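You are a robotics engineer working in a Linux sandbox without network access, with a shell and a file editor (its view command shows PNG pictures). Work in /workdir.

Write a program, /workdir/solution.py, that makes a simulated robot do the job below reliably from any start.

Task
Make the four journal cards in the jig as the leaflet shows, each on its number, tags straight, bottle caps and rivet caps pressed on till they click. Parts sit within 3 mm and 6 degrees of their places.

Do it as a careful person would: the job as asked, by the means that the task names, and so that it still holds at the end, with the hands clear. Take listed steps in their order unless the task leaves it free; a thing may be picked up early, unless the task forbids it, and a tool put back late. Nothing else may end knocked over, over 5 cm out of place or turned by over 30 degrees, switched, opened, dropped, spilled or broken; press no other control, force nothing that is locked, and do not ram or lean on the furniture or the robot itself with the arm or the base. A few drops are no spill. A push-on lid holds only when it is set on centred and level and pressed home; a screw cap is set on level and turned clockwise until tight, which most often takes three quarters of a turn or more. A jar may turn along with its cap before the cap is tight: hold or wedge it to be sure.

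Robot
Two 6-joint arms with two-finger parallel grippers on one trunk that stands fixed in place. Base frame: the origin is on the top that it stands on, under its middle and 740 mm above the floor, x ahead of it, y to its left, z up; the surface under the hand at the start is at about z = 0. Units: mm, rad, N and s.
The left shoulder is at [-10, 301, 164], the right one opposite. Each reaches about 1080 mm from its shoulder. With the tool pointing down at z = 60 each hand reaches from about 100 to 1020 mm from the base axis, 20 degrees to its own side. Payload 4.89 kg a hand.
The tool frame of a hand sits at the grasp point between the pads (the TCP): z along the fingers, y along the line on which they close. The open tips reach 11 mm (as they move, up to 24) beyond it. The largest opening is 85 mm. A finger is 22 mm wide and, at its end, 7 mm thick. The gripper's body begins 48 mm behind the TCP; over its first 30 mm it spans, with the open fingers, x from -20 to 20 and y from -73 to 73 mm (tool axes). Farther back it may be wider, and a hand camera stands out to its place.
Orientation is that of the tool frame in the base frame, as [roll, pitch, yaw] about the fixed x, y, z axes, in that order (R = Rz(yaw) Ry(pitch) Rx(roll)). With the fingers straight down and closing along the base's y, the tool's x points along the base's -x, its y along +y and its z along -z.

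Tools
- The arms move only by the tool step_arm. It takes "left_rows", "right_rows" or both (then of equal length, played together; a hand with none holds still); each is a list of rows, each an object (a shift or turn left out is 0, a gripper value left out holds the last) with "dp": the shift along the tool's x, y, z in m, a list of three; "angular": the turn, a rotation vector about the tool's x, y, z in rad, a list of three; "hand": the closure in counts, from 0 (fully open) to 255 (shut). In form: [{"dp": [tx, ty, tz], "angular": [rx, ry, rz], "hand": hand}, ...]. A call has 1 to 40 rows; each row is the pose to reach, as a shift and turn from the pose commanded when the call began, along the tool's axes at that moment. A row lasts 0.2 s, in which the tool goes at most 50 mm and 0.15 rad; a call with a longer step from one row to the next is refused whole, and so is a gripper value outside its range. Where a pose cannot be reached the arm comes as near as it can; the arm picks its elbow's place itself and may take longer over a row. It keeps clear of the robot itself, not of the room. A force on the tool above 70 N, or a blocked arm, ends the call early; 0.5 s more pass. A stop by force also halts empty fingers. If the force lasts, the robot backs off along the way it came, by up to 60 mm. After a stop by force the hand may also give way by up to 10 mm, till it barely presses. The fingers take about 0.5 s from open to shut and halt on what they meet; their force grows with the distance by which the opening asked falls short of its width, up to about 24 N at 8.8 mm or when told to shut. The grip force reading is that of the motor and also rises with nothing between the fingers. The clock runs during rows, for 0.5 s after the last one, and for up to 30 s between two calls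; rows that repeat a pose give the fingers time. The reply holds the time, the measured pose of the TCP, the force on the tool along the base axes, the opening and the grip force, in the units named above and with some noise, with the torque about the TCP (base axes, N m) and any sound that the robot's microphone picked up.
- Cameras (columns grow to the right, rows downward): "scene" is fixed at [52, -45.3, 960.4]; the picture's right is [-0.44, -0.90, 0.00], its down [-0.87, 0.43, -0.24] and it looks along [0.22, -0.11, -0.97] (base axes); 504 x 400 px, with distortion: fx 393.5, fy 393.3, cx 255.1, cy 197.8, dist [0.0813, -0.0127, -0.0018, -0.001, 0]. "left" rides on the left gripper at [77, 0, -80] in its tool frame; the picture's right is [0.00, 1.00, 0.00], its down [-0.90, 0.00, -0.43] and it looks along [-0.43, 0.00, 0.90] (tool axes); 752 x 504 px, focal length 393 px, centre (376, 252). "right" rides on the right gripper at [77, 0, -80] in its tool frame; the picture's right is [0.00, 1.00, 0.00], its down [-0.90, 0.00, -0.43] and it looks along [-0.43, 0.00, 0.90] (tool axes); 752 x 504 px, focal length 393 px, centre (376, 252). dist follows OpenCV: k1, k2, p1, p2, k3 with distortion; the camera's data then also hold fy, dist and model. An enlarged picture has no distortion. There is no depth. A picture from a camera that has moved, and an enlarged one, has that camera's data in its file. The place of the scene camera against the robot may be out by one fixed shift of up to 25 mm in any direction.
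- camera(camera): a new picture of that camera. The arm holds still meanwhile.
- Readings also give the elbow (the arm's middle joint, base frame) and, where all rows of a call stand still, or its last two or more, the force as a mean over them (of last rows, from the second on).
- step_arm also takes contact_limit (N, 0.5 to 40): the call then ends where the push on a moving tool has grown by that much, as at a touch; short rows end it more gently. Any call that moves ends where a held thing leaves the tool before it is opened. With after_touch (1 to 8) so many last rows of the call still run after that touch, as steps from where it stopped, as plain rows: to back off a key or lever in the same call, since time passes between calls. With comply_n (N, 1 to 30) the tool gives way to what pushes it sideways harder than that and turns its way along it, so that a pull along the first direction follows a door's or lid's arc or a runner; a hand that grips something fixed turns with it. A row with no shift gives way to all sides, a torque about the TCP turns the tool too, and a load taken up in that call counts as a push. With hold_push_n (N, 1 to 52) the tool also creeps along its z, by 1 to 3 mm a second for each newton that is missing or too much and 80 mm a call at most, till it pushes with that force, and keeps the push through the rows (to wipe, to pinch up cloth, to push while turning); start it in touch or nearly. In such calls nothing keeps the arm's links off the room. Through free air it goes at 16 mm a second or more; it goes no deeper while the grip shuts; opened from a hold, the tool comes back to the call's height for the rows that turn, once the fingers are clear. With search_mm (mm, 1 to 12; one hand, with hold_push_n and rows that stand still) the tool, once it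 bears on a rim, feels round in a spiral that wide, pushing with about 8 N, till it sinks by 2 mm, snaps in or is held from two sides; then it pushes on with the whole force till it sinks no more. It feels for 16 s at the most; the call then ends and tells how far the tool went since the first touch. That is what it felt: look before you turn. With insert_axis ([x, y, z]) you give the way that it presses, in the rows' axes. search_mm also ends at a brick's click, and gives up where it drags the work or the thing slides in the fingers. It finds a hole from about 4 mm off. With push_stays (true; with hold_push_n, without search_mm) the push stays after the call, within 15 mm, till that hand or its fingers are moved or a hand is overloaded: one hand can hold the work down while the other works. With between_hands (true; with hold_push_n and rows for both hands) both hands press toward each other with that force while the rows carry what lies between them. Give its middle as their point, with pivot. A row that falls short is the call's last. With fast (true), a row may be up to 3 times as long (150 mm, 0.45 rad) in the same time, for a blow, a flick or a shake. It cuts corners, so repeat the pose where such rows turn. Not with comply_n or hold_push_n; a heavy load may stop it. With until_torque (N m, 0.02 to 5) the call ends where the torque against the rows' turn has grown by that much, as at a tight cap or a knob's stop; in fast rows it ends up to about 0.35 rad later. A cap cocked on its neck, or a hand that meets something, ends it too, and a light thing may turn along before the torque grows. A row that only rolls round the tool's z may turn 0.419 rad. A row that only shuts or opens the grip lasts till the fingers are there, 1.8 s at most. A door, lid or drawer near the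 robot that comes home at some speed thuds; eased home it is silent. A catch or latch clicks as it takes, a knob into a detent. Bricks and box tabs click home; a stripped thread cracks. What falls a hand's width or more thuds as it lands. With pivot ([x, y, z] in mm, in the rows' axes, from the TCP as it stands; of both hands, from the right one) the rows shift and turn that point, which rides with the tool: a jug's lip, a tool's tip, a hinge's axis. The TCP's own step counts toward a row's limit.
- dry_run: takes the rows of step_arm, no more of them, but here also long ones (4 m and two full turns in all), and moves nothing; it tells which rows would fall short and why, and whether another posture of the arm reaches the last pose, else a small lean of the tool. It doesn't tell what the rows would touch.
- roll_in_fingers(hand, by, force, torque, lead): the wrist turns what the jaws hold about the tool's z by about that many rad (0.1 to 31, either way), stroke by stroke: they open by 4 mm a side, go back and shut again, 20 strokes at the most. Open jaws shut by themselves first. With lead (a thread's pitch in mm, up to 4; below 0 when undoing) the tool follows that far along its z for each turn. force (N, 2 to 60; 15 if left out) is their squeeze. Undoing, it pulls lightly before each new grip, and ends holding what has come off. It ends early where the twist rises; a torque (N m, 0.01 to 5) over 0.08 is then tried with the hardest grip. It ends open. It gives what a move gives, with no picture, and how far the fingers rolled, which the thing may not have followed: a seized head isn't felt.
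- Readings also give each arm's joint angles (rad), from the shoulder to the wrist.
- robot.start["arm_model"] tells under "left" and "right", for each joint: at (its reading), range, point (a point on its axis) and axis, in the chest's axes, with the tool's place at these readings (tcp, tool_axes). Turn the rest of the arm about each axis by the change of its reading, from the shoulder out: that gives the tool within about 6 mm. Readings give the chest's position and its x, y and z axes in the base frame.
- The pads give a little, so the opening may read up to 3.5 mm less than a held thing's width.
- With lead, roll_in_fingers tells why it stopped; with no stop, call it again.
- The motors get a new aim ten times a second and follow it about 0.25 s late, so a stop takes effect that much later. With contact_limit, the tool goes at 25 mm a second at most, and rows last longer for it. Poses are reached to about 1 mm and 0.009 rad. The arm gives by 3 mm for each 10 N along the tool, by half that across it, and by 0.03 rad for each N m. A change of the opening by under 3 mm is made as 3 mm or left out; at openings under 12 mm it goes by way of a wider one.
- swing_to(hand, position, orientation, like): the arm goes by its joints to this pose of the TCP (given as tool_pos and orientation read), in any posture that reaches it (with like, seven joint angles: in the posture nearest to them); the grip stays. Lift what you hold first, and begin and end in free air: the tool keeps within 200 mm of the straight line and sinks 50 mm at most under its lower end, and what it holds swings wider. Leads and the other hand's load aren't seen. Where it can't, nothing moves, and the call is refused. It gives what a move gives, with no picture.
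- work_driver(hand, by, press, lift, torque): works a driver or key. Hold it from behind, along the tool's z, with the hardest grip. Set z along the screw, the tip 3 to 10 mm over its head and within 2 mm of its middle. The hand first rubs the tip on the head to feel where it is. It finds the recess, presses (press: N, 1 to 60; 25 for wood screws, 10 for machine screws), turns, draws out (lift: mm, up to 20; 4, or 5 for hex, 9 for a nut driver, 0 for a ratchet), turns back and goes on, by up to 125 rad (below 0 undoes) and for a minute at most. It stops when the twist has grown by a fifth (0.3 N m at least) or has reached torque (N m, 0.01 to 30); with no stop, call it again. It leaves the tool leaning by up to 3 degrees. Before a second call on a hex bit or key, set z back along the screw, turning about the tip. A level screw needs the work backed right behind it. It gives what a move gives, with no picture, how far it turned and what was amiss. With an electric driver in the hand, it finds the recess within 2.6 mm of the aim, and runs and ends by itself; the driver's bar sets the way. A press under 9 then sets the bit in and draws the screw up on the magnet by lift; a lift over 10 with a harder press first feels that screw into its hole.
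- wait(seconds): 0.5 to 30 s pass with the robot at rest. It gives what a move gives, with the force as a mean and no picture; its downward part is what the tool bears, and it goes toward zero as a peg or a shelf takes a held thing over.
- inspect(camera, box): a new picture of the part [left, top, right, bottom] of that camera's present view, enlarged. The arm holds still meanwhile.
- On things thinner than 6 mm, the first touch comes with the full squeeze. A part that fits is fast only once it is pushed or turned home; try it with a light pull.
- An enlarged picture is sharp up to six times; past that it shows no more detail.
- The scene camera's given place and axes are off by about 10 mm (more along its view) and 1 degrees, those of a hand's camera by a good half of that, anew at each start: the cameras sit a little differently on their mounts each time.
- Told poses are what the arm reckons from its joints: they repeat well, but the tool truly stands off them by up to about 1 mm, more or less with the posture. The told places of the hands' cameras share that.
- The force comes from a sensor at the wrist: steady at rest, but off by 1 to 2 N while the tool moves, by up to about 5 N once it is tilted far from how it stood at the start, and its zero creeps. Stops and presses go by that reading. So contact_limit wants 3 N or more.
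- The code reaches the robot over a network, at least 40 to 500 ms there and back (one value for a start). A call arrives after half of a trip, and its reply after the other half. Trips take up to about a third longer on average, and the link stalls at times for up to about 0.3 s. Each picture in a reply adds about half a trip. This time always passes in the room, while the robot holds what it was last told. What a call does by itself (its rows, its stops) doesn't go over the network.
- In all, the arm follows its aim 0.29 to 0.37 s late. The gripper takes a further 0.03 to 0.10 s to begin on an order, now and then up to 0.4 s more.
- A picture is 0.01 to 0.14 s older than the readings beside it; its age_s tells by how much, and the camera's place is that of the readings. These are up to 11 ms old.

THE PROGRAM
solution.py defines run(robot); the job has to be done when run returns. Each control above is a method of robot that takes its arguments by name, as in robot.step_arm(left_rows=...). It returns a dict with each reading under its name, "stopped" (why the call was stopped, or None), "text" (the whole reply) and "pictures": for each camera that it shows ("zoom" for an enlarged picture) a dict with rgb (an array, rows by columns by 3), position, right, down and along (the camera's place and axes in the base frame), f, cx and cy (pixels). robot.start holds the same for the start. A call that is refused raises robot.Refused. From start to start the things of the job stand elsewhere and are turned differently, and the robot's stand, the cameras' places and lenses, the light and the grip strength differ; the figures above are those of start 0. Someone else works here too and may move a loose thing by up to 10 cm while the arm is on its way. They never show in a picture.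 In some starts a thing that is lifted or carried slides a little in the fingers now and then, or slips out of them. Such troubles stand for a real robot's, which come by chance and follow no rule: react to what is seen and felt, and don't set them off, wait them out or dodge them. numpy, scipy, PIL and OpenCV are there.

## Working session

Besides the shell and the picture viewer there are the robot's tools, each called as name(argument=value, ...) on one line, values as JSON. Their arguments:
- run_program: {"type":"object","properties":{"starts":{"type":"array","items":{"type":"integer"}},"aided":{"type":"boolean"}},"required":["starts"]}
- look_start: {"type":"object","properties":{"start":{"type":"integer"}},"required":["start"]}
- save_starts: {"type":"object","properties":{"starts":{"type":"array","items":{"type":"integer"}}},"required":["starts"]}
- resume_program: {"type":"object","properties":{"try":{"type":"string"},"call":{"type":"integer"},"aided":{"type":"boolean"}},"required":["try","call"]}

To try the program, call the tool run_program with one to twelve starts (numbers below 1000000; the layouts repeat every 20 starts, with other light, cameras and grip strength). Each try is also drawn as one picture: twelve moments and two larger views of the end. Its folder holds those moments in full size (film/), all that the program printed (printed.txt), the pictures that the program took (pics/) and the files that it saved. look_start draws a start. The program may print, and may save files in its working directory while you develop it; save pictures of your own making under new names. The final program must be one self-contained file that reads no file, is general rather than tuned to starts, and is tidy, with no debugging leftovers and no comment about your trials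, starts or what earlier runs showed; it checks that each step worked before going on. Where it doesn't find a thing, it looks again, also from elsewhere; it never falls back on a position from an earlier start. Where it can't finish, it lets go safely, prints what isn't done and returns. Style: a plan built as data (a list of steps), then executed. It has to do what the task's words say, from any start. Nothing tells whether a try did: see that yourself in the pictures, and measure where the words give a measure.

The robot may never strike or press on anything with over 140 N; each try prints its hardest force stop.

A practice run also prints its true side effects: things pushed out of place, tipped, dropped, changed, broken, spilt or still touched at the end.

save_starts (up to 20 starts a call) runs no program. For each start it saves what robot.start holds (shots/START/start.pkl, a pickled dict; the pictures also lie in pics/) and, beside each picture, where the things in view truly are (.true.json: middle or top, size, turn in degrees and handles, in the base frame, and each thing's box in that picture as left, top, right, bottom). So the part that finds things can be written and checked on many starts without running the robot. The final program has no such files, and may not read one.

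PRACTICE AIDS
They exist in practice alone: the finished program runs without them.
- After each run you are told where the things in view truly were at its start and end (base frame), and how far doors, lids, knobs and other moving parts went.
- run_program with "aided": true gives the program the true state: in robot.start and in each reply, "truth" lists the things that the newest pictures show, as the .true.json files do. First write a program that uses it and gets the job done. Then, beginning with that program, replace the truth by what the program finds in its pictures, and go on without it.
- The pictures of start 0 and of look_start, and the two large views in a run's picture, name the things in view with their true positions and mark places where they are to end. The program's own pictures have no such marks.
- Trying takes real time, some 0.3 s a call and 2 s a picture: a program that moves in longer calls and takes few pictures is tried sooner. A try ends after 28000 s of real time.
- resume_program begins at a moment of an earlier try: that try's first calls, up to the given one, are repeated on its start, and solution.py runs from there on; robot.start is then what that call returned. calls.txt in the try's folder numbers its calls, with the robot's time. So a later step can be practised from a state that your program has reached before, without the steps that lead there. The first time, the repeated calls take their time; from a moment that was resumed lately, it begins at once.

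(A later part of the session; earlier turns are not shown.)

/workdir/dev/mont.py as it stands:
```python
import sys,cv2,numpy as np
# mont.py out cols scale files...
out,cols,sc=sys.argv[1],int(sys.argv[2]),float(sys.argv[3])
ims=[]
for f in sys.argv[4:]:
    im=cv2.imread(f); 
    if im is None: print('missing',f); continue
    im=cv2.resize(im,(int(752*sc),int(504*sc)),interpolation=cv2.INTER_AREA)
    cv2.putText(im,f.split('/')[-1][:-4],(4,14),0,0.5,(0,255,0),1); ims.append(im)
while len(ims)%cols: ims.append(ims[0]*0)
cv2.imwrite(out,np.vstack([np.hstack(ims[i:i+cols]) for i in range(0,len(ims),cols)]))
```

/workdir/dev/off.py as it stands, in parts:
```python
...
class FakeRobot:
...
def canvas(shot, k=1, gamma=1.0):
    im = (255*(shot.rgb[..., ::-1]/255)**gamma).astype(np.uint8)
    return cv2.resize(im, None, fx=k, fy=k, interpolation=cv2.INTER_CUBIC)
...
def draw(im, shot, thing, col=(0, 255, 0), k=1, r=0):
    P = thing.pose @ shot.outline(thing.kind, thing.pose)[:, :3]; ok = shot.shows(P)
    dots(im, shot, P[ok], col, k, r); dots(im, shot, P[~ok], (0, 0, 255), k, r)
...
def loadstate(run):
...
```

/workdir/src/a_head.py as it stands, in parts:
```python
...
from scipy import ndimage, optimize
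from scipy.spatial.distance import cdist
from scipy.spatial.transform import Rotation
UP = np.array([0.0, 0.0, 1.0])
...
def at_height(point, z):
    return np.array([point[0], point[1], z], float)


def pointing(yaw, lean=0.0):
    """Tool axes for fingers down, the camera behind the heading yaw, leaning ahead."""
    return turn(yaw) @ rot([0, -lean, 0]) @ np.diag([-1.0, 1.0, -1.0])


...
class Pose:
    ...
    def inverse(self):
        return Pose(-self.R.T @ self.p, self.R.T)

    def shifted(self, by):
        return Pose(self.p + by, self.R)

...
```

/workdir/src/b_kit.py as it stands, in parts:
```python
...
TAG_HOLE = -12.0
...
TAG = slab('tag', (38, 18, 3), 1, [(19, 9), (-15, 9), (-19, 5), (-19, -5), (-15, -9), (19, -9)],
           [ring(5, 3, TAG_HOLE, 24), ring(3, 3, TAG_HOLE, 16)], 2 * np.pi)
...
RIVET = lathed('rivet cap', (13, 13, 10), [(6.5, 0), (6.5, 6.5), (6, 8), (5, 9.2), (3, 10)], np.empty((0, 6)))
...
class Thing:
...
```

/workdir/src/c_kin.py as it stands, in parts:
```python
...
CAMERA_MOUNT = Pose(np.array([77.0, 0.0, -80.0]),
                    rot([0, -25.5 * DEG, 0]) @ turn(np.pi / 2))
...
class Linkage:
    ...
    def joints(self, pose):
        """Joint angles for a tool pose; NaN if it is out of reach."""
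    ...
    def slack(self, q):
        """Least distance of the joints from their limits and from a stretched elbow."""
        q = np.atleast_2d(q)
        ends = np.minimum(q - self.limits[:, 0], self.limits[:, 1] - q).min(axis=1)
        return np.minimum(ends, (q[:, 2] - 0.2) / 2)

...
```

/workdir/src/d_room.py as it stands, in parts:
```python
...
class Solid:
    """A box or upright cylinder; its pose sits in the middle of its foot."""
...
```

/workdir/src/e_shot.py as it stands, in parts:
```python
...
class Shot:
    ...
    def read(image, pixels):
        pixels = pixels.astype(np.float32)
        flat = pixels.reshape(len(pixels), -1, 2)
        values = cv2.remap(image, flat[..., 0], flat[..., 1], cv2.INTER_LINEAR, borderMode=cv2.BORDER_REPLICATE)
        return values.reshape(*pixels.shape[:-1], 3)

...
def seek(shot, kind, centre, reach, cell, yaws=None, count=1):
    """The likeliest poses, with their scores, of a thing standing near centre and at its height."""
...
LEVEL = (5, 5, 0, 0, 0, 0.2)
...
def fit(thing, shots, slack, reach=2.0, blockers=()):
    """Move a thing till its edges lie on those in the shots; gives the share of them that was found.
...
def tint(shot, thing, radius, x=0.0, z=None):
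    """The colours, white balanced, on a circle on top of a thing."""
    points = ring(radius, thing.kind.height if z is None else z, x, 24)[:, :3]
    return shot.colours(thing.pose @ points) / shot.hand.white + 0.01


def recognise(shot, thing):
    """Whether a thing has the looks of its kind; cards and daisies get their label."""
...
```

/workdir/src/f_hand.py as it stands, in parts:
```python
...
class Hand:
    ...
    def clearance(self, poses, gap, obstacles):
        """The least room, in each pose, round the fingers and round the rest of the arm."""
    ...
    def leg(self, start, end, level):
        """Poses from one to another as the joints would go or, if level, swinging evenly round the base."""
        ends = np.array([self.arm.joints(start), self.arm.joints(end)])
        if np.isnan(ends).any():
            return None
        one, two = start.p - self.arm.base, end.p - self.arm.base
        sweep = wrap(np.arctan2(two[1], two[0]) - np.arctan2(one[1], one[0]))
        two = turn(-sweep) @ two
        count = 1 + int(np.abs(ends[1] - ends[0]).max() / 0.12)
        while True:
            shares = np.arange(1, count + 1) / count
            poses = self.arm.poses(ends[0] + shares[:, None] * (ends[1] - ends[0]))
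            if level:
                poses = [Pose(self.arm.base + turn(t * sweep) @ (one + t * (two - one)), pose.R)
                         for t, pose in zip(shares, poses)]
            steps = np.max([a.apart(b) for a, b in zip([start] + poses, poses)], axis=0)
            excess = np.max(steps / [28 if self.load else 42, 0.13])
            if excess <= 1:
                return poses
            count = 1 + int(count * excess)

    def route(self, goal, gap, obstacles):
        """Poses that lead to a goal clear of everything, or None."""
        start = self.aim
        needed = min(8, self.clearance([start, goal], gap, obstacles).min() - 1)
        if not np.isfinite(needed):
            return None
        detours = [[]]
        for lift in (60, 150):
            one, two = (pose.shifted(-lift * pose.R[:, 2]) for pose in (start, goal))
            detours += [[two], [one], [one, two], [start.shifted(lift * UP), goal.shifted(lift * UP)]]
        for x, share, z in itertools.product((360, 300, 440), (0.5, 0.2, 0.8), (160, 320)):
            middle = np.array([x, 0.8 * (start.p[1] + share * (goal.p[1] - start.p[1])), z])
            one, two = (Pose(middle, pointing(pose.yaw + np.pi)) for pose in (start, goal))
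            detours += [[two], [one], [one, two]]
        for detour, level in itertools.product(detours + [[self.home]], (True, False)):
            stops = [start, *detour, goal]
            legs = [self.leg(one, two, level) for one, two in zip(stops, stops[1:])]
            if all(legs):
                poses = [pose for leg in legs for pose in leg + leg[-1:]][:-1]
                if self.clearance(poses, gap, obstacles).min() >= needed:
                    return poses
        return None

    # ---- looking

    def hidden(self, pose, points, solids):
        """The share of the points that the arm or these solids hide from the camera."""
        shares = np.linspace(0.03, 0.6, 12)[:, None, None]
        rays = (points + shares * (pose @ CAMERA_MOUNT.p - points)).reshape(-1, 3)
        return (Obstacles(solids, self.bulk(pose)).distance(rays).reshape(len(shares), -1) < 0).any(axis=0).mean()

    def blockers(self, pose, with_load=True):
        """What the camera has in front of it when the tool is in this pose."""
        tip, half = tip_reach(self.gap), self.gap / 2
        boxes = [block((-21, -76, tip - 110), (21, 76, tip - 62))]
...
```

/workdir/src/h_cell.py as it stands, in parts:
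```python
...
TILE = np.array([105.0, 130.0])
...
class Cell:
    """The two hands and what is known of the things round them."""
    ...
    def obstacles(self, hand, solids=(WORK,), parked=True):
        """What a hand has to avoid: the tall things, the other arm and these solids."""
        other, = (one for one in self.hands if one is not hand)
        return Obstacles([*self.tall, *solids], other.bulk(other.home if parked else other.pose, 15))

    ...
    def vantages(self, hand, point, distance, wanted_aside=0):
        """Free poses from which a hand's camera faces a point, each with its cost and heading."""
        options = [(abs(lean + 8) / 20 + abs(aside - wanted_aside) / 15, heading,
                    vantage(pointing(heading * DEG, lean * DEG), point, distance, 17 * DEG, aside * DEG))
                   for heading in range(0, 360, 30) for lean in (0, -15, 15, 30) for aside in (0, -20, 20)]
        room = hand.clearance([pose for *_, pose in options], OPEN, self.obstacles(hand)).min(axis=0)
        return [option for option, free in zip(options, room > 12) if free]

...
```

run_program(starts=[0,14,7,5,13,15])

```text
start 0: the program ran to its end; ended at 76 s after 38 calls; force stops 0; side effects: none; picture: runs/015_start0/film.png
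truly, at the start (base frame, mm): number eight card middle [284.0, 146.0, 23.0], turned -83.0 degrees; yellow daisy middle [316.0, -337.0, 19.0], turned -90.0 degrees; wish tag middle [353.0, 143.0, 19.0], turned -83.0 degrees; number five card middle [198.0, 136.0, 23.0], turned -83.0 degrees; white daisy middle [452.0, -337.0, 19.0], turned -90.0 degrees; wish tag middle [363.0, 54.0, 19.0], turned -83.0 degrees; number three card middle [297.0, 35.0, 23.0], turned -83.0 degrees; orange daisy middle [248.0, -337.0, 19.0], turned -90.0 degrees; wish tag middle [402.0, 149.0, 19.0], turned -83.0 degrees; number nine card middle [211.0, 25.0, 23.0], turned -83.0 degrees; pink daisy middle [384.0, -337.0, 19.0], turned -90.0 degrees; wish tag middle [413.0, 60.0, 19.0], turned -83.0 degrees; navy bottle cap middle [248.0, -403.0, 19.0], turned -90.0 degrees; brass rivet cap middle [285.0, -440.0, 14.0], turned -152.0 degrees; navy bottle cap middle [316.0, -403.0, 19.0], turned -90.0 degrees; brass rivet cap middle [290.0, -507.0, 5.0], turned -166.0 degrees
truly, at the end (base frame, mm): number eight card middle [284.0, 146.0, 23.0], turned -83.0 degrees; yellow daisy middle [316.0, -337.0, 19.0], turned -90.0 degrees; wish tag middle [353.0, 143.0, 19.0], turned -83.0 degrees; number five card middle [198.0, 136.0, 23.0], turned -83.0 degrees; white daisy middle [452.0, -337.0, 19.0], turned -90.0 degrees; wish tag middle [363.0, 54.0, 19.0], turned -83.0 degrees; number three card middle [297.0, 35.0, 23.0], turned -83.0 degrees; orange daisy middle [248.0, -337.0, 19.0], turned -90.0 degrees; wish tag middle [402.0, 149.0, 19.0], turned -83.0 degrees; number nine card middle [211.0, 25.0, 23.0], turned -83.0 degrees; pink daisy middle [384.0, -337.0, 19.0], turned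 -90.0 degrees; wish tag middle [413.0, 60.0, 19.0], turned -83.0 degrees; navy bottle cap middle [248.0, -403.0, 19.0], turned -90.0 degrees; brass rivet cap middle [285.0, -440.0, 14.0], turned -152.0 degrees; navy bottle cap middle [316.0, -403.0, 19.0], turned -90.0 degrees; brass rivet cap middle [290.0, -507.0, 5.0], turned -166.0 degrees
[0, 1, 1, 0, 0] [np.True_, np.True_] [8, 5, 3, 9] 52

start 14: the program ran to its end; ended at 141 s after 54 calls; force stops 0; side effects: none; picture: runs/015_start14/film.png
truly, at the start (base frame, mm): number eight card middle [322.0, -150.0, 23.0], turned -92.0 degrees; yellow daisy middle [316.0, -637.0, 19.0], turned -90.0 degrees; wish tag middle [389.0, -163.0, 19.0], turned -92.0 degrees; number five card middle [236.0, -148.0, 23.0], turned -92.0 degrees; white daisy middle [452.0, -637.0, 19.0], turned -90.0 degrees; wish tag middle [387.0, -253.0, 19.0], turned -92.0 degrees; number three card middle [318.0, -262.0, 23.0], turned -92.0 degrees; orange daisy middle [248.0, -637.0, 19.0], turned -90.0 degrees; wish tag middle [439.0, -165.0, 19.0], turned -92.0 degrees; number nine card middle [232.0, -260.0, 23.0], turned -92.0 degrees; pink daisy middle [384.0, -637.0, 19.0], turned -90.0 degrees; wish tag middle [437.0, -255.0, 19.0], turned -92.0 degrees; navy bottle cap middle [248.0, -703.0, 19.0], turned -90.0 degrees; brass rivet cap middle [631.0, -759.0, 5.0], turned -12.0 degrees; navy bottle cap middle [316.0, -703.0, 19.0], turned -90.0 degrees; brass rivet cap middle [97.0, -611.0, 5.0], turned 71.0 degrees
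truly, at the end (base frame, mm): number eight card middle [322.0, -150.0, 23.0], turned -92.0 degrees; yellow daisy middle [316.0, -637.0, 19.0], turned -90.0 degrees; wish tag middle [389.0, -163.0, 19.0], turned -92.0 degrees; number five card middle [236.0, -148.0, 23.0], turned -92.0 degrees; white daisy middle [452.0, -637.0, 19.0], turned -90.0 degrees; wish tag middle [387.0, -253.0, 19.0], turned -92.0 degrees; number three card middle [318.0, -262.0, 23.0], turned -92.0 degrees; orange daisy middle [248.0, -637.0, 19.0], turned -90.0 degrees; wish tag middle [439.0, -165.0, 19.0], turned -92.0 degrees; number nine card middle [232.0, -260.0, 23.0], turned -92.0 degrees; pink daisy middle [384.0, -637.0, 19.0], turned -90.0 degrees; wish tag middle [437.0, -255.0, 19.0], turned -92.0 degrees; navy bottle cap middle [248.0, -703.0, 19.0], turned -90.0 degrees; navy bottle cap middle [316.0, -703.0, 19.0], turned -90.0 degrees; navy bottle cap middle [384.0, -703.0, 19.0], turned -90.0 degrees; brass rivet cap middle [547.0, -710.0, 5.0], turned 51.0 degrees
[4, 4, 4, 5, 3] [np.True_, np.True_] [8, 5, 3, 9] 71

start 7: the program ran to its end; ended at 76 s after 38 calls; force stops 0; side effects: none; picture: runs/015_start7/film.png
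truly, at the start (base frame, mm): number eight card middle [347.0, 150.0, 23.0], turned -94.0 degrees; yellow daisy middle [325.0, -324.0, 19.0], turned -92.0 degrees; wish tag middle [415.0, 135.0, 19.0], turned -94.0 degrees; number five card middle [262.0, 156.0, 23.0], turned -94.0 degrees; white daisy middle [461.0, -329.0, 19.0], turned -92.0 degrees; wish tag middle [409.0, 45.0, 19.0], turned -94.0 degrees; number three card middle [340.0, 38.0, 23.0], turned -94.0 degrees; orange daisy middle [257.0, -322.0, 19.0], turned -92.0 degrees; wish tag middle [464.0, 131.0, 19.0], turned -94.0 degrees; number nine card middle [254.0, 44.0, 23.0], turned -94.0 degrees; pink daisy middle [393.0, -327.0, 19.0], turned -92.0 degrees; wish tag middle [458.0, 41.0, 19.0], turned -94.0 degrees; navy bottle cap middle [255.0, -388.0, 19.0], turned -92.0 degrees; brass rivet cap middle [163.0, -195.0, 5.0], turned -20.0 degrees; navy bottle cap middle [323.0, -390.0, 19.0], turned -92.0 degrees; brass rivet cap middle [445.0, -525.0, 5.0], turned 75.0 degrees
truly, at the end (base frame, mm): number eight card middle [347.0, 150.0, 23.0], turned -94.0 degrees; yellow daisy middle [325.0, -324.0, 19.0], turned -92.0 degrees; wish tag middle [415.0, 135.0, 19.0], turned -94.0 degrees; number five card middle [262.0, 156.0, 23.0], turned -94.0 degrees; white daisy middle [461.0, -329.0, 19.0], turned -92.0 degrees; wish tag middle [409.0, 45.0, 19.0], turned -94.0 degrees; number three card middle [340.0, 38.0, 23.0], turned -94.0 degrees; orange daisy middle [257.0, -322.0, 19.0], turned -92.0 degrees; wish tag middle [464.0, 131.0, 19.0], turned -94.0 degrees; number nine card middle [254.0, 44.0, 23.0], turned -94.0 degrees; pink daisy middle [393.0, -327.0, 19.0], turned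 -92.0 degrees; wish tag middle [458.0, 41.0, 19.0], turned -94.0 degrees; navy bottle cap middle [255.0, -388.0, 19.0], turned -92.0 degrees; brass rivet cap middle [163.0, -195.0, 5.0], turned -20.0 degrees; navy bottle cap middle [323.0, -390.0, 19.0], turned -92.0 degrees; brass rivet cap middle [445.0, -525.0, 5.0], turned 75.0 degrees
[0, 1, 1, 0, 1] [np.True_, np.True_] [8, 5, 3, 9] 46

start 5: the program ran to its end; ended at 121 s after 54 calls; force stops 0; side effects: none; picture: runs/015_start5/film.png
truly, at the start (base frame, mm): number eight card middle [312.0, -45.0, 23.0], turned -96.0 degrees; yellow daisy middle [325.0, -563.0, 19.0], turned -85.0 degrees; wish tag middle [378.0, -63.0, 19.0], turned -96.0 degrees; number five card middle [226.0, -37.0, 23.0], turned -96.0 degrees; white daisy middle [460.0, -551.0, 19.0], turned -85.0 degrees; wish tag middle [369.0, -153.0, 19.0], turned -96.0 degrees; number three card middle [301.0, -157.0, 23.0], turned -96.0 degrees; orange daisy middle [257.0, -569.0, 19.0], turned -85.0 degrees; wish tag middle [428.0, -68.0, 19.0], turned -96.0 degrees; number nine card middle [215.0, -148.0, 23.0], turned -96.0 degrees; pink daisy middle [392.0, -557.0, 19.0], turned -85.0 degrees; wish tag middle [419.0, -158.0, 19.0], turned -96.0 degrees; navy bottle cap middle [263.0, -635.0, 19.0], turned -85.0 degrees; brass rivet cap middle [420.0, -671.0, 14.0], turned -95.0 degrees; navy bottle cap middle [330.0, -629.0, 19.0], turned -85.0 degrees; brass rivet cap middle [147.0, -638.0, 5.0], turned -38.0 degrees
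truly, at the end (base frame, mm): number eight card middle [312.0, -45.0, 23.0], turned -96.0 degrees; yellow daisy middle [325.0, -563.0, 19.0], turned -85.0 degrees; wish tag middle [378.0, -63.0, 19.0], turned -96.0 degrees; number five card middle [226.0, -37.0, 23.0], turned -96.0 degrees; white daisy middle [460.0, -551.0, 19.0], turned -85.0 degrees; wish tag middle [369.0, -153.0, 19.0], turned -96.0 degrees; number three card middle [301.0, -157.0, 23.0], turned -96.0 degrees; orange daisy middle [257.0, -569.0, 19.0], turned -85.0 degrees; wish tag middle [428.0, -68.0, 19.0], turned -96.0 degrees; number nine card middle [215.0, -148.0, 23.0], turned -96.0 degrees; pink daisy middle [392.0, -557.0, 19.0], turned -85.0 degrees; wish tag middle [419.0, -158.0, 19.0], turned -96.0 degrees; brass rivet cap middle [454.0, -454.0, 5.0], turned 179.0 degrees; grooved side middle [418.0, 76.0, 66.0], turned -90.0 degrees; grooved side middle [418.0, 156.0, 66.0], turned -90.0 degrees; card leaflet middle [622.0, -377.0, 133.0], turned -90.0 degrees
[4, 4, 4, 7, 4] [np.True_, np.True_] [8, 5, 3, 9] 67

start 13: the program ran to its end; ended at 139 s after 54 calls; force stops 0; side effects: none; picture: runs/015_start13/film.png
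truly, at the start (base frame, mm): number eight card middle [343.0, -154.0, 23.0], turned -96.0 degrees; yellow daisy middle [276.0, -631.0, 19.0], turned -89.0 degrees; wish tag middle [410.0, -172.0, 19.0], turned -96.0 degrees; number five card middle [257.0, -145.0, 23.0], turned -96.0 degrees; white daisy middle [412.0, -627.0, 19.0], turned -89.0 degrees; wish tag middle [400.0, -261.0, 19.0], turned -96.0 degrees; number three card middle [332.0, -265.0, 23.0], turned -96.0 degrees; orange daisy middle [209.0, -632.0, 19.0], turned -89.0 degrees; wish tag middle [459.0, -177.0, 19.0], turned -96.0 degrees; number nine card middle [246.0, -256.0, 23.0], turned -96.0 degrees; pink daisy middle [344.0, -629.0, 19.0], turned -89.0 degrees; wish tag middle [450.0, -266.0, 19.0], turned -96.0 degrees; navy bottle cap middle [210.0, -698.0, 19.0], turned -89.0 degrees; brass rivet cap middle [411.0, -801.0, 5.0], turned -41.0 degrees; navy bottle cap middle [278.0, -697.0, 19.0], turned -89.0 degrees; brass rivet cap middle [318.0, -747.0, 14.0], turned 31.0 degrees
truly, at the end (base frame, mm): number eight card middle [343.0, -154.0, 23.0], turned -96.0 degrees; wish tag middle [410.0, -172.0, 19.0], turned -96.0 degrees; number five card middle [257.0, -145.0, 23.0], turned -96.0 degrees; wish tag middle [400.0, -261.0, 19.0], turned -96.0 degrees; number three card middle [332.0, -265.0, 23.0], turned -96.0 degrees; wish tag middle [459.0, -177.0, 19.0], turned -96.0 degrees; number nine card middle [246.0, -256.0, 23.0], turned -96.0 degrees; wish tag middle [450.0, -266.0, 19.0], turned -96.0 degrees; grooved side middle [418.0, -24.0, 66.0], turned -90.0 degrees; card rest middle [343.0, -210.0, 9.0], turned -96.0 degrees; grooved side middle [418.0, 56.0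, 66.0], turned -90.0 degrees; card leaflet middle [614.0, -510.0, 133.0], turned -91.0 degrees; blue finial middle [330.0, -8.0, 17.0], turned -90.0 degrees; frame rest middle [350.0, 16.0, 11.0], turned -90.0 degrees; blue finial middle [330.0, 40.0, 17.0], turned -90.0 degrees
[4, 4, 4, 4, 4] [np.True_, np.True_] [8, 5, 3, 9] 71

start 15: the program ran to its end; ended at 72 s after 38 calls; force stops 0; side effects: none; picture: runs/015_start15/film.png
truly, at the start (base frame, mm): number eight card middle [350.0, 156.0, 23.0], turned -91.0 degrees; yellow daisy middle [301.0, -323.0, 19.0], turned -92.0 degrees; wish tag middle [418.0, 144.0, 19.0], turned -91.0 degrees; number five card middle [264.0, 157.0, 23.0], turned -91.0 degrees; white daisy middle [437.0, -329.0, 19.0], turned -92.0 degrees; wish tag middle [416.0, 54.0, 19.0], turned -91.0 degrees; number three card middle [348.0, 44.0, 23.0], turned -91.0 degrees; orange daisy middle [233.0, -321.0, 19.0], turned -92.0 degrees; wish tag middle [468.0, 143.0, 19.0], turned -91.0 degrees; number nine card middle [262.0, 45.0, 23.0], turned -91.0 degrees; pink daisy middle [369.0, -326.0, 19.0], turned -92.0 degrees; wish tag middle [466.0, 53.0, 19.0], turned -91.0 degrees; navy bottle cap middle [231.0, -387.0, 19.0], turned -92.0 degrees; brass rivet cap middle [612.0, -435.0, 5.0], turned 159.0 degrees; navy bottle cap middle [299.0, -389.0, 19.0], turned -92.0 degrees; brass rivet cap middle [226.0, -210.0, 5.0], turned 42.0 degrees
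truly, at the end (base frame, mm): number eight card middle [350.0, 156.0, 23.0], turned -91.0 degrees; yellow daisy middle [301.0, -323.0, 19.0], turned -92.0 degrees; wish tag middle [418.0, 144.0, 19.0], turned -91.0 degrees; number five card middle [264.0, 157.0, 23.0], turned -91.0 degrees; white daisy middle [437.0, -329.0, 19.0], turned -92.0 degrees; wish tag middle [416.0, 54.0, 19.0], turned -91.0 degrees; number three card middle [348.0, 44.0, 23.0], turned -91.0 degrees; orange daisy middle [233.0, -321.0, 19.0], turned -92.0 degrees; wish tag middle [468.0, 143.0, 19.0], turned -91.0 degrees; number nine card middle [262.0, 45.0, 23.0], turned -91.0 degrees; pink daisy middle [369.0, -326.0, 19.0], turned -92.0 degrees; wish tag middle [466.0, 53.0, 19.0], turned -91.0 degrees; navy bottle cap middle [231.0, -387.0, 19.0], turned -92.0 degrees; brass rivet cap middle [612.0, -435.0, 5.0], turned 159.0 degrees; navy bottle cap middle [299.0, -389.0, 19.0], turned -92.0 degrees; brass rivet cap middle [226.0, -210.0, 5.0], turned 42.0 degrees
[0, 1, 1, 0, 1] [np.True_, np.True_] [8, 5, 3, 9] 51
```

```bash
cd /workdir; for r in runs/015_*; do echo $r; grep "^right\|^left" $r/log.txt | awk 'NR%3==0'; grep rivet $r/log.txt; done
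```

```text
runs/015_start0
right 0.137 [ 4.31  2.91 -9.1 ] [-4.06 -5.43 -1.31] [ 334.83 -159.65   12.  ] -89.95044014522166
left 0.158 [-0.47 -2.17 -8.8 ] [1.99 4.48 6.83] [ 336.   -160.22   12.  ] -89.99758081319678
runs/015_start13
right 0.095 [ 0.1  -1.29  3.37] [ 5.7   0.72 -0.13] [ 335.47 -459.23   12.  ] -89.95150705745233
left 0.167 [ -1.62  -2.82 -10.91] [-3.68 -0.9   1.51] [ 334.29 -458.78   12.  ] -89.78947204229577
rivet cap [ 138.11 -723.11    4.  ] 0.0
rivet cap [ 318.41 -747.74    4.  ] -0.0
rivet cap [ 316.65 -802.11    4.  ] 0.0
rivet cap [ 412.02 -800.89    4.  ] -0.0
runs/015_start14
right 0.109 [ 2.1  -1.83  7.06] [ 5.04 -5.3  -1.64] [ 335.23 -459.48   12.  ] -90.07126753524032
left 0.145 [-0.09 -4.64  5.35] [ 3.3  -0.37 -6.51] [ 335.21 -458.54   12.  ] -89.85809001896003
rivet cap [  85.46 -764.95    4.  ] 0.0
rivet cap [ 629.16 -758.43    4.  ] -0.0
rivet cap [ 546.14 -710.05    4.  ] -0.0
runs/015_start15
right 0.092 [4.38 2.9  3.77] [-0.79  3.9   2.07] [ 335.31 -159.14   12.  ] -89.94246239323347
left 0.157 [-1.38  2.15  0.03] [-10.    -8.67   2.57] [ 335.9  -159.04   12.  ] -89.92821830996945
rivet cap [ 153.63 -477.08    4.  ] 0.0
runs/015_start5
right 0.14 [ 3.81 -1.83 10.93] [-5.57 -0.83 -5.19] [ 335.1  -359.09   12.  ] -89.94024821501327
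left 0.218 [-7.3   0.77  0.27] [-0.62  1.65  0.12] [ 334.75 -358.72   12.  ] -90.14233288409375
rivet cap [ 147.84 -637.26    4.  ] 0.0
rivet cap [ 422.96 -671.44    4.  ] -0.0
rivet cap [ 373.01 -694.07    4.  ] 0.0
rivet cap [ 454.46 -452.49    4.  ] -0.0
runs/015_start7
right 0.108 [0.71 0.25 7.  ] [ 8.53  9.19 -1.26] [ 334.77 -159.45   12.  ] -90.00646106873583
left 0.122 [ 5.18  0.05 -4.78] [-0.74  3.46  1.7 ] [ 335.23 -159.91   12.  ] -90.04916848160299
rivet cap [ 279.04 -453.1     4.  ] -0.0
```

```bash
cd /workdir; tail -4 runs/015_start0/calls.txt | cut -c1-250; cat > dev/t1.py <<'E'
exec(open('/workdir/dev/off.py').read())
st, hands, shots = loadstate('015_start0')
cell = Cell(FakeRobot(0)); cell.tall = [Solid(Pose(p, R), s, r) for p, R, s, r in st['solids'][:6]]
print(len(shots), [s.hand.side for s in shots], st['vp'])
for h in cell.hands: h.pose = h.aim = h.home
s = shots[-1]; h = [h for h in cell.hands if h.side == s.hand.side][0]
h.pose = h.aim = s.told @ CAMERA_MOUNT.inverse(); print(h.aim, h.arm.joints(h.aim), h.arm.slack(h.arm.joints(h.aim)), h.clearance([h.aim], 85, cell.obstacles(h)))
for h in cell.hands: print(h.side, h.clearance([h.home], 85, cell.obstacles(h)), h.arm.joints(h.home))
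E
python dev/t1.py
```

```text
35 71.5 s step_arm
36 71.6 s inspect
37 75.8 s step_arm
38 75.9 s inspect
16 ['right', 'right', 'right', 'right', 'right', 'right', 'right', 'right', 'left', 'left', 'left', 'left', 'left', 'left', 'left', 'left'] [(array([ 169.83, -416.65,    0.  ]), array([ 184.  , -275.3 ,  405.86])), (array([ 379.83, -416.65,    0.  ]), array([ 493.76, -219.31,  364.66])), (array([ 589.83, -416.65,    0.  ]), array([ 392.49, -302.72,  364.66])), (array([ 467.28, -153.15,    0.  ]), array([ 482.28, -153.15,  429.74])), (array([ 379.83, -153.15,    0.  ]), array([ 394.83, -153.15,  429.74])), (array([ 169.83, -153.15,    0.  ]), array([ 154.82, -153.15,  429.74])), (array([169.83, 110.35,   0.  ]), array([295.55, 110.35, 411.21])), (array([379.83, 110.35,   0.  ]), array([394.83, 110.35, 429.74])), (array([589.83, 110.35,   0.  ]), array([464.11, 110.35, 411.21]))]
Pose(p=array([ 130.76, -274.94,  307.87]), R=array([[ 0.97, -0.  ,  0.26],
       [-0.  , -1.  , -0.  ],
       [ 0.26,  0.  , -0.97]])) [ 1.37  0.46  1.13  1.65  1.83 -1.78] [0.47] [[58.01]
 [14.89]]
right [[195.65]
 [ 51.65]] [ 0.   -0.58  1.35  0.77  1.57  0.  ]
left [[230.53]
 [ 86.51]] [ 0.   -0.58  1.35  0.77  1.57  0.  ]
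```

```bash
cd /workdir; python - <<'E'
s=open('src/f_hand.py').read()
a=s.index("    def route(self"); b=s.index("    # ---- looking")
s=s[:a]+'''    def route(self, goal, gap, obstacles):
        """Poses that lead to a goal clear of everything, by way of other stops if need be; or None."""
        stops = [self.aim, goal, self.home]
        for pose in stops[:2]:
            inward = at_height(self.arm.base - pose.p, 0)
            ways = -pose.R[:, 2], UP, inward / np.linalg.norm(inward), [1, 0, 0], [0, -np.sign(pose.p[1]), 0]
            stops += [pose.shifted(np.multiply(way, length)) for way in ways for length in (70, 180)]
            stops += [Pose(np.array([350, 0.8 * pose.p[1] + y, z]), pointing(other.yaw + np.pi))
                      for other in stops[:2] for y in (0, 0.3 * self.arm.base[1]) for z in (130, 320)]
        room = self.clearance(stops, gap, obstacles).min(axis=0)
        needed = min(8, *(room[:2] - 1))
        if not np.isfinite(needed):
            return None
        stops = [stop for stop, free in zip(stops, room >= needed) if free]
        angles = np.array([self.arm.joints(stop) for stop in stops])
        lengths, legs = 1 + cdist(angles, angles), {}
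        while True:
            before = dijkstra(lengths, indices=1, return_predecessors=True)[1]
            poses, at = [], 0
            if before[at] < 0:
                return None
            while at != 1:
                hop = at, before[at]
                if hop not in legs:
                    tries = (self.leg(stops[hop[0]], stops[hop[1]], level) for level in (True, False))
                    legs[hop] = next((leg for leg in tries if self.clearance(leg, gap, obstacles).min() >= needed), None)
                if not legs[hop]:
                    lengths[hop] = lengths[hop[::-1]] = np.inf
                    break
                poses, at = poses + poses[-1:] + legs[hop], hop[1]
            else:
                return poses

'''+s[b:]
s=s.replace('''        if np.isnan(ends).any():
            return None
''','')
open('src/f_hand.py','w').write(s)
s=open('src/a_head.py').read()
s=s.replace("from scipy.spatial.distance","from scipy.sparse.csgraph import dijkstra\nfrom scipy.spatial.distance")
open('src/a_head.py','w').write(s)
s=open('src/h_cell.py').read()
s=s.replace("""        return [option for option, free in zip(options, room > 12) if free]""","""        return [(cost + max(0, 50 - free) / 25, *rest) for (cost, *rest), free in zip(options, room) if free > 12]""")
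open('src/h_cell.py','w').write(s)
E
cat >> dev/t1.py <<'E'
h = cell.hands[1]; t=time.time(); r = h.route(h.home, 85, cell.obstacles(h)); print(r and len(r), time.time()-t, [p.p.round() for p in r[::4]])
E
python dev/t1.py | tail -1; cat > dev/t2.py <<'E'
exec(open('/workdir/dev/off.py').read())
for run in ('015_start14','015_start5'):
    print(open(f'runs/{run}/log.txt').read().count('tag'), [l for l in open(f'runs/{run}/log.txt') if 'tag' in l])
    st, hands, shots = loadstate(run)
    for s, tile in zip(shots[15:], st['tiles']):
        for pose, score in seek(s, TAG, at_height(tile, 17), TILE+5, 1.0, count=8):
            t = Thing(TAG, pose); sh = fit(t, [s], LEVEL, 2.5)
            eyelet, body = (np.median(tint(s, t, radius, TAG_HOLE), axis=0) for radius in (4, 6.2))
            if score > 0.25 and sh > 0.45: print(t.pose.p, round(float(score), 2), round(float(sh), 2), eyelet/eyelet[0], body/body[0], recognise(s, t))
E
python dev/t2.py;  python dev/mont.py tmp/a.png 3 0.66 $(ls runs/015_start14/pics/*zoom.png | tail -9)
```

```text
 [ 86.51]] [ 0.   -0.58  1.35  0.77  1.57  0.  ]
5 ['tag [ 417.63 -471.89   17.  ] -90.0\n', 'tag [ 386.74 -253.3    17.  ] -92.0\n', 'tag [ 389.65 -163.3    17.  ] -91.9\n', 'tag [ 436.59 -254.91   17.  ] -91.9\n', 'tag [ 439.51 -164.85   17.  ] -92.0\n']
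[ 222.45 -706.45   17.  ] 0.3 0.47 [1.   0.8  0.56] [1.   0.81 0.57] False
[ 222.45 -759.78   17.  ] 0.3 0.48 [1.   0.81 0.56] [1.   0.8  0.56] False
[ 545.89 -577.02   17.  ] 0.48 0.5 [1.   0.83 1.01] [1.   0.72 0.89] False
[ 523.7  -577.25   17.  ] 0.41 0.55 [1.   0.97 0.94] [1.   0.97 0.95] False
[ 523.67 -590.06   17.  ] 0.41 0.6 [1.   0.98 0.94] [1.   0.97 0.93] False
[ 574.77 -444.32   17.  ] 0.54 0.52 [1.   0.9  0.62] [1.   0.95 0.84] False
[ 545.78 -546.4    17.  ] 0.54 0.46 [1.   0.85 0.59] [1.   0.78 0.86] False
[ 569.39 -487.73   17.  ] 0.5 0.54 [1.   1.04 1.15] [1.   0.87 0.88] False
[ 549.03 -327.02   17.  ] 0.43 0.59 [1.   0.96 0.89] [1.   1.09 1.21] False
[ 543.43 -372.39   17.  ] 0.43 0.53 [1.   0.98 1.01] [1.   0.98 1.08] False
[ 318.21 -500.88   17.  ] 0.4 0.48 [1.   1.   0.98] [1.   0.99 0.97] False
[ 318.45 -417.5    17.  ] 0.39 0.51 [1.   0.99 0.99] [1.   1.02 1.04] False
[ 194.36 -283.56   17.  ] 0.48 0.49 [1.   0.83 0.61] [1.   0.82 0.61] False
[ 199.57 -120.44   17.  ] 0.43 0.5 [1.   0.83 0.61] [1.   0.82 0.61] False
[ 215.17 -233.9    17.  ] 0.39 0.48 [1.   1.   0.95] [1.   0.99 0.95] False
[ 386.74 -253.3    17.  ] 0.76 0.77 [1.   0.48 0.25] [1.   0.85 0.54] True
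[ 389.65 -163.3    17.  ] 0.74 0.79 [1.   0.48 0.25] [1.   0.85 0.54] True
[ 436.59 -254.91   17.  ] 0.7 0.78 [1.   0.49 0.24] [1.   0.85 0.54] True
[ 439.51 -164.85   17.  ] 0.67 0.75 [1.   0.5  0.24] [1.   0.86 0.55] True
[ 328.54 -227.38   17.  ] 0.41 0.56 [1.   0.79 0.26] [1.   0.79 0.33] False
[ 300.3  -236.45   17.  ] 0.38 0.62 [1.   0.98 0.93] [1.   0.98 0.93] False
[ 308.17 -172.51   17.  ] 0.35 0.51 [1.   1.32 2.74] [1.   1.44 3.33] False
[ 679.49 -195.41   17.  ] 0.56 0.5 [1.   0.94 0.85] [1.   0.94 0.84] False
[ 670.65 -257.78   17.  ] 0.55 0.54 [1.   0.93 0.84] [1.   0.93 0.84] False
[ 541.48 -272.28   17.  ] 0.45 0.57 [1.   0.94 0.88] [1.   1.14 1.36] False
[ 545.71 -226.14   17.  ] 0.45 0.59 [1.   0.87 0.76] [1.   1.14 1.36] True
[ 699.89 -295.8    17.  ] 0.42 0.5 [1.   1.92 2.69] [1.   1.8  3.15] False
[ 526.94 -325.25   17.  ] 0.42 0.45 [1.   0.97 0.95] [1.   0.96 0.95] False
[ 697.47 -196.33   17.  ] 0.41 0.48 [1.   0.97 0.94] [1.   0.98 1.66] False
7 ['tag [ 416.66 -346.48   17.  ] 90.1\n', 'tag [ 252.53 -369.54   17.  ] -90.2\n', 'tag [ 252.45 -346.55   17.  ] 89.9\n', 'tag [378.31 -62.9   17.  ] -95.8\n', 'tag [ 369.23 -152.54   17.  ] -95.9\n', 'tag [ 419.12 -157.6    17.  ] -95.7\n', 'tag [428.21 -67.92  17.  ] -95.6\n']
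[ 104.01 -707.77   17.  ] 0.3 0.52 [1.   0.72 0.44] [1.   0.72 0.44] False
[ 570.41 -542.05   17.  ] 0.5 0.54 [1.   0.97 0.9 ] [1.   0.94 0.91] False
[ 611.97 -537.35   17.  ] 0.45 0.51 [1.   1.03 1.26] [1.   1.07 1.52] False
[ 572.44 -578.88   17.  ] 0.37 0.46 [1.   0.97 0.95] [1.   0.98 0.95] False
[ 568.92 -414.63   17.  ] 0.49 0.57 [1.   0.88 1.23] [1.   1.04 1.33] False
[ 583.62 -464.07   17.  ] 0.46 0.49 [1.   0.96 0.6 ] [1.   0.95 1.44] False
[ 576.67 -303.42   17.  ] 0.46 0.56 [1.   0.95 0.78] [1.   0.94 0.9 ] False
[ 564.63 -448.87   17.  ] 0.44 0.59 [1.   0.98 0.89] [1.   0.92 1.22] False
[ 571.63 -232.04   17.  ] 0.44 0.54 [1.   1.01 1.07] [1.   1.02 1.17] False
[ 571.21 -349.38   17.  ] 0.43 0.58 [1.   0.98 0.96] [1.   0.97 0.91] False
[ 557.57 -301.8    17.  ] 0.43 0.49 [1.   0.96 1.03] [1.   0.97 1.02] False
[ 316.76 -317.35   17.  ] 0.4 0.5 [1.   1.01 1.02] [1.   1.01 1.01] False
[ 316.86 -275.93   17.  ] 0.4 0.47 [1.   1.01 1.02] [1.   1.01 1.01] False
[ 316.34 -425.36   17.  ] 0.39 0.46 [1.   1.01 0.99] [1.   1.   0.99] False
[ 316.36 -400.85   17.  ] 0.38 0.46 [1.   1.01 0.99] [1.   1.   0.99] False
[ 250.11 -291.97   17.  ] 0.4 0.46 [1.   2.4  4.39] [1.   2.34 4.2 ] False
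[ 252.53 -369.54   17.  ] 0.38 0.49 [1.   1.81 2.86] [1.   2.29 4.34] True
[ 252.45 -346.55   17.  ] 0.38 0.51 [1.   1.79 3.03] [1.   2.46 4.71] True
[ 193.55 -171.05   17.  ] 0.37 0.62 [1.   0.96 0.88] [1.   0.98 0.89] False
[ 198.61 -121.31   17.  ] 0.35 0.61 [1.   0.99 0.94] [1.   0.99 0.94] False
[ 195.16 -155.45   17.  ] 0.33 0.52 [1.   0.99 0.93] [1.   0.99 0.93] False
[378.31 -62.9   17.  ] 0.76 0.98 [1.   0.49 0.28] [1.   0.87 0.55] True
[ 369.23 -152.54   17.  ] 0.75 0.95 [1.   0.48 0.27] [1.   0.85 0.54] True
[ 419.12 -157.6    17.  ] 0.75 0.9 [1.   0.47 0.26] [1.   0.85 0.53] True
[428.21 -67.92  17.  ] 0.74 0.92 [1.   0.48 0.26] [1.   0.85 0.54] True
[ 312.76 -122.79   17.  ] 0.4 0.63 [1.   0.81 0.27] [1.   0.81 0.32] False
[ 284.11 -129.9    17.  ] 0.39 0.46 [1.   1.05 1.  ] [1.   1.04 0.98] False
[317.02 -80.79  17.  ] 0.36 0.55 [1.   1.76 4.66] [1.   1.71 4.44] False
[ 570.3  -210.17   17.  ] 0.36 0.6 [1.   1.03 0.96] [1.   1.29 1.55] False
[ 576.68 -224.98   17.  ] 0.34 0.47 [1.   0.86 1.12] [1.   1.01 0.98] FalseTraceback (most recent call last):
  File "/workdir/dev/t1.py", line 9, in <module>
    h = cell.hands[1]; t=time.time(); r = h.route(h.home, 85, cell.obstacles(h)); print(r and len(r), time.time()-t, [p.p.round() for p in r[::4]])
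                                                                                                                                           ~^^^^^
TypeError: 'NoneType' object is not subscriptable
```

View /workdir/tmp/a.png

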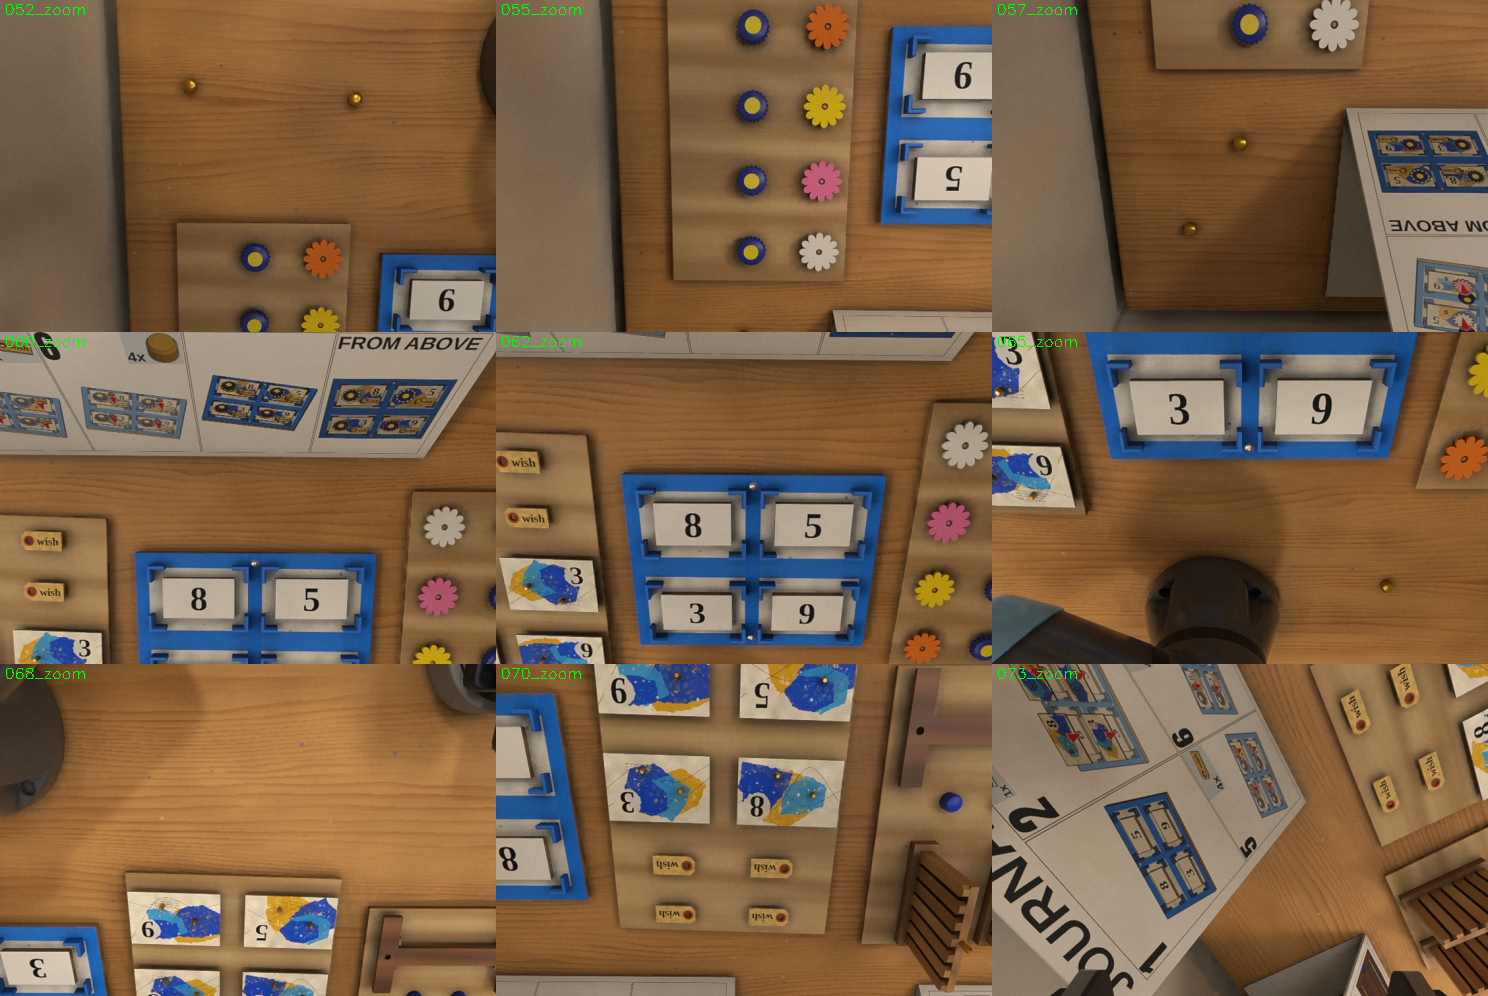

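```bash
cd /workdir; cat > dev/t2.py <<'E'
exec(open('/workdir/dev/off.py').read())
for run in ('015_start14','015_start5','015_start13','015_start0','015_start7','015_start15'):
    st, hands, shots = loadstate(run)
    tall = [Solid(Pose(p, R), s, r) for p, R, s, r in st['solids'][:6]]
    for s, tile in zip(shots[15:], st['tiles']):
        s.blockers += tall
        for pose, score in seek(s, RIVET, at_height(tile, 4), TILE+5, 1.0, count=8):
            t = Thing(RIVET, pose); sh = fit(t, [s], LEVEL, 2.5)
            dome = np.vstack([tint(s, t, radius, z=7) for radius in (0.8, 2, 3.2, 4.4)]); m = np.median(dome, axis=0)
            bg = np.median(tint(s, t, 12, z=0), axis=0)
            if score > 0.25 and sh > 0.45 and m[2] < 0.55*m[0] and dome[:, 1].max() > 1.25*np.percentile(dome[:, 1], 20): print(run[4:], t.pose.p[:2].round(), round(float(score), 2), round(float(sh), 2), m[0].round(2), (m/m[0])[1:], (bg/bg[0])[1:], round(dome[:, 1].max()/np.percentile(dome[:, 1], 20), 2), recognise(s, t))
E
python dev/t2.py
sed -i '$d' dev/t1.py; cat >> dev/t1.py <<'E'
h = cell.hands[1]; ob = cell.obstacles(h)
for d in ([70,0,0],[0,70,0],[0,180,0],[0,0,-70],[0,0,-180]):
    g = h.aim.shifted(d); print(d, h.clearance(h.leg(h.aim, g, True), 85, ob)[1])
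E
python dev/t1.py | tail -5
```

```text
start14 [  85. -765.] 0.74 0.77 0.65 [0.75 0.23] [0.73 0.44] 3.28 True
start14 [ 629. -758.] 0.74 0.91 0.52 [0.71 0.19] [0.72 0.41] 3.28 True
start14 [ 546. -710.] 0.73 0.79 0.57 [0.74 0.23] [0.72 0.42] 3.35 True
start14 [ 440. -243.] 0.65 0.48 0.48 [0.63 0.4 ] [0.85 0.64] 4.27 False
start14 [ 392. -149.] 0.62 0.6 0.48 [0.62 0.41] [0.85 0.64] 3.01 False
start5 [ 148. -637.] 0.8 0.94 0.72 [0.76 0.26] [0.74 0.47] 3.02 True
start5 [ 266. -582.] 0.33 0.46 0.96 [0.54 0.2 ] [0.7  0.37] 1.91 False
start5 [ 423. -671.] 0.79 0.97 0.59 [0.74 0.23] [0.83 0.6 ] 3.09 True
start5 [ 373. -694.] 0.75 0.98 0.58 [0.74 0.23] [0.82 0.59] 3.19 True
start5 [ 454. -452.] 0.73 0.95 0.71 [0.77 0.26] [0.74 0.47] 2.9 True
start5 [ 454. -453.] 0.54 0.94 0.6 [0.74 0.23] [0.73 0.44] 2.74 True
start5 [205. -50.] 0.35 0.49 1.04 [0.8  0.24] [0.82 0.41] 1.28 False
start5 [ 420. -147.] 0.63 0.67 0.46 [0.69 0.52] [0.86 0.64] 2.94 False
start5 [377. -49.] 0.62 0.53 0.71 [0.56 0.4 ] [0.87 0.64] 2.73 False
start5 [ 370. -140.] 0.61 0.46 0.57 [0.65 0.44] [0.86 0.64] 3.21 False
start5 [429. -54.] 0.58 0.54 0.63 [0.61 0.44] [0.86 0.63] 2.59 False
start13 [ 138. -723.] 0.8 0.98 0.67 [0.77 0.25] [0.74 0.46] 3.12 True
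start13 [ 215. -645.] 0.39 0.48 0.88 [0.53 0.17] [0.71 0.34] 1.61 False
start13 [ 318. -748.] 0.84 0.99 0.71 [0.77 0.25] [0.83 0.62] 3.29 True
start13 [ 317. -802.] 0.79 0.64 0.56 [0.73 0.19] [0.74 0.45] 3.33 True
start13 [ 412. -801.] 0.7 0.69 0.53 [0.73 0.2 ] [0.71 0.42] 3.33 True
start13 [ 404. -250.] 0.66 0.5 0.69 [0.66 0.45] [0.87 0.65] 2.57 False
start13 [ 414. -157.] 0.6 0.5 0.68 [0.59 0.38] [0.88 0.63] 3.29 False
start0 [ 236. -345.] 0.26 0.47 0.92 [0.55 0.22] [0.74 0.36] 1.47 False
start7 [ 279. -453.] 0.75 0.97 0.69 [0.73 0.21] [0.82 0.59] 2.57 True
start15 [ 154. -477.] 0.72 0.83 0.64 [0.73 0.19] [0.73 0.43] 3.04 True
[70, 0, 0] [10.25 -8.52]
[0, 70, 0] [ 25.95  11.63 -11.47]
[0, 180, 0] [ 22.19 -13.47 -49.05 -65.06 -67.93]
[0, 0, -70] [15.5  -3.11]
[0, 0, -180] [ 15.04  -4.43 -22.41 -44.33 -58.86]
```

```bash
cd /workdir; cat > dev/t2.py <<'E'
exec(open('/workdir/dev/off.py').read())
st, hands, shots = loadstate('015_start14')
s, tile = shots[15], st['tiles'][0]; print(tile, st['tiles'][5], s.pose.p)
im = canvas(s, 2)
for pose, score in seek(s, RIVET, at_height(tile, 4), TILE+5, 1.0, count=4):
    t = Thing(RIVET, pose); sh = fit(t, [s], LEVEL, 2.5); print(pose.p, t.pose.p, score, sh); draw(im, s, t, k=2)
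print(seek(s, RIVET, np.array([97., -611, 4]), 20, 1.0)[0])
cv2.imwrite('tmp/a.png', im[100:500, 400:1400])
E
python dev/t2.py
```

```text
[ 170.23 -712.48    0.  ] [ 170.23 -450.98    0.  ] [ 154.18 -710.51  422.02]
[ 250.23 -703.48    4.  ] [ 251.5  -703.82    4.  ] 0.9358999 0.5819623
[  99.23 -613.48    4.  ] [  98.86 -613.6     4.  ] 0.7469179 0.412053
[  87.23 -764.48    4.  ] [  85.46 -764.95    4.  ] 0.7361464 0.7717164
[ 238.23 -647.48    4.  ] [ 238.59 -645.98    4.  ] 0.35748973 0.42779008
(Pose(p=array([  97., -611.,    4.]), R=array([[ 1., -0.,  0.],
       [ 0.,  1.,  0.],
       [ 0.,  0.,  1.]])), np.float32(0.81009656))
```

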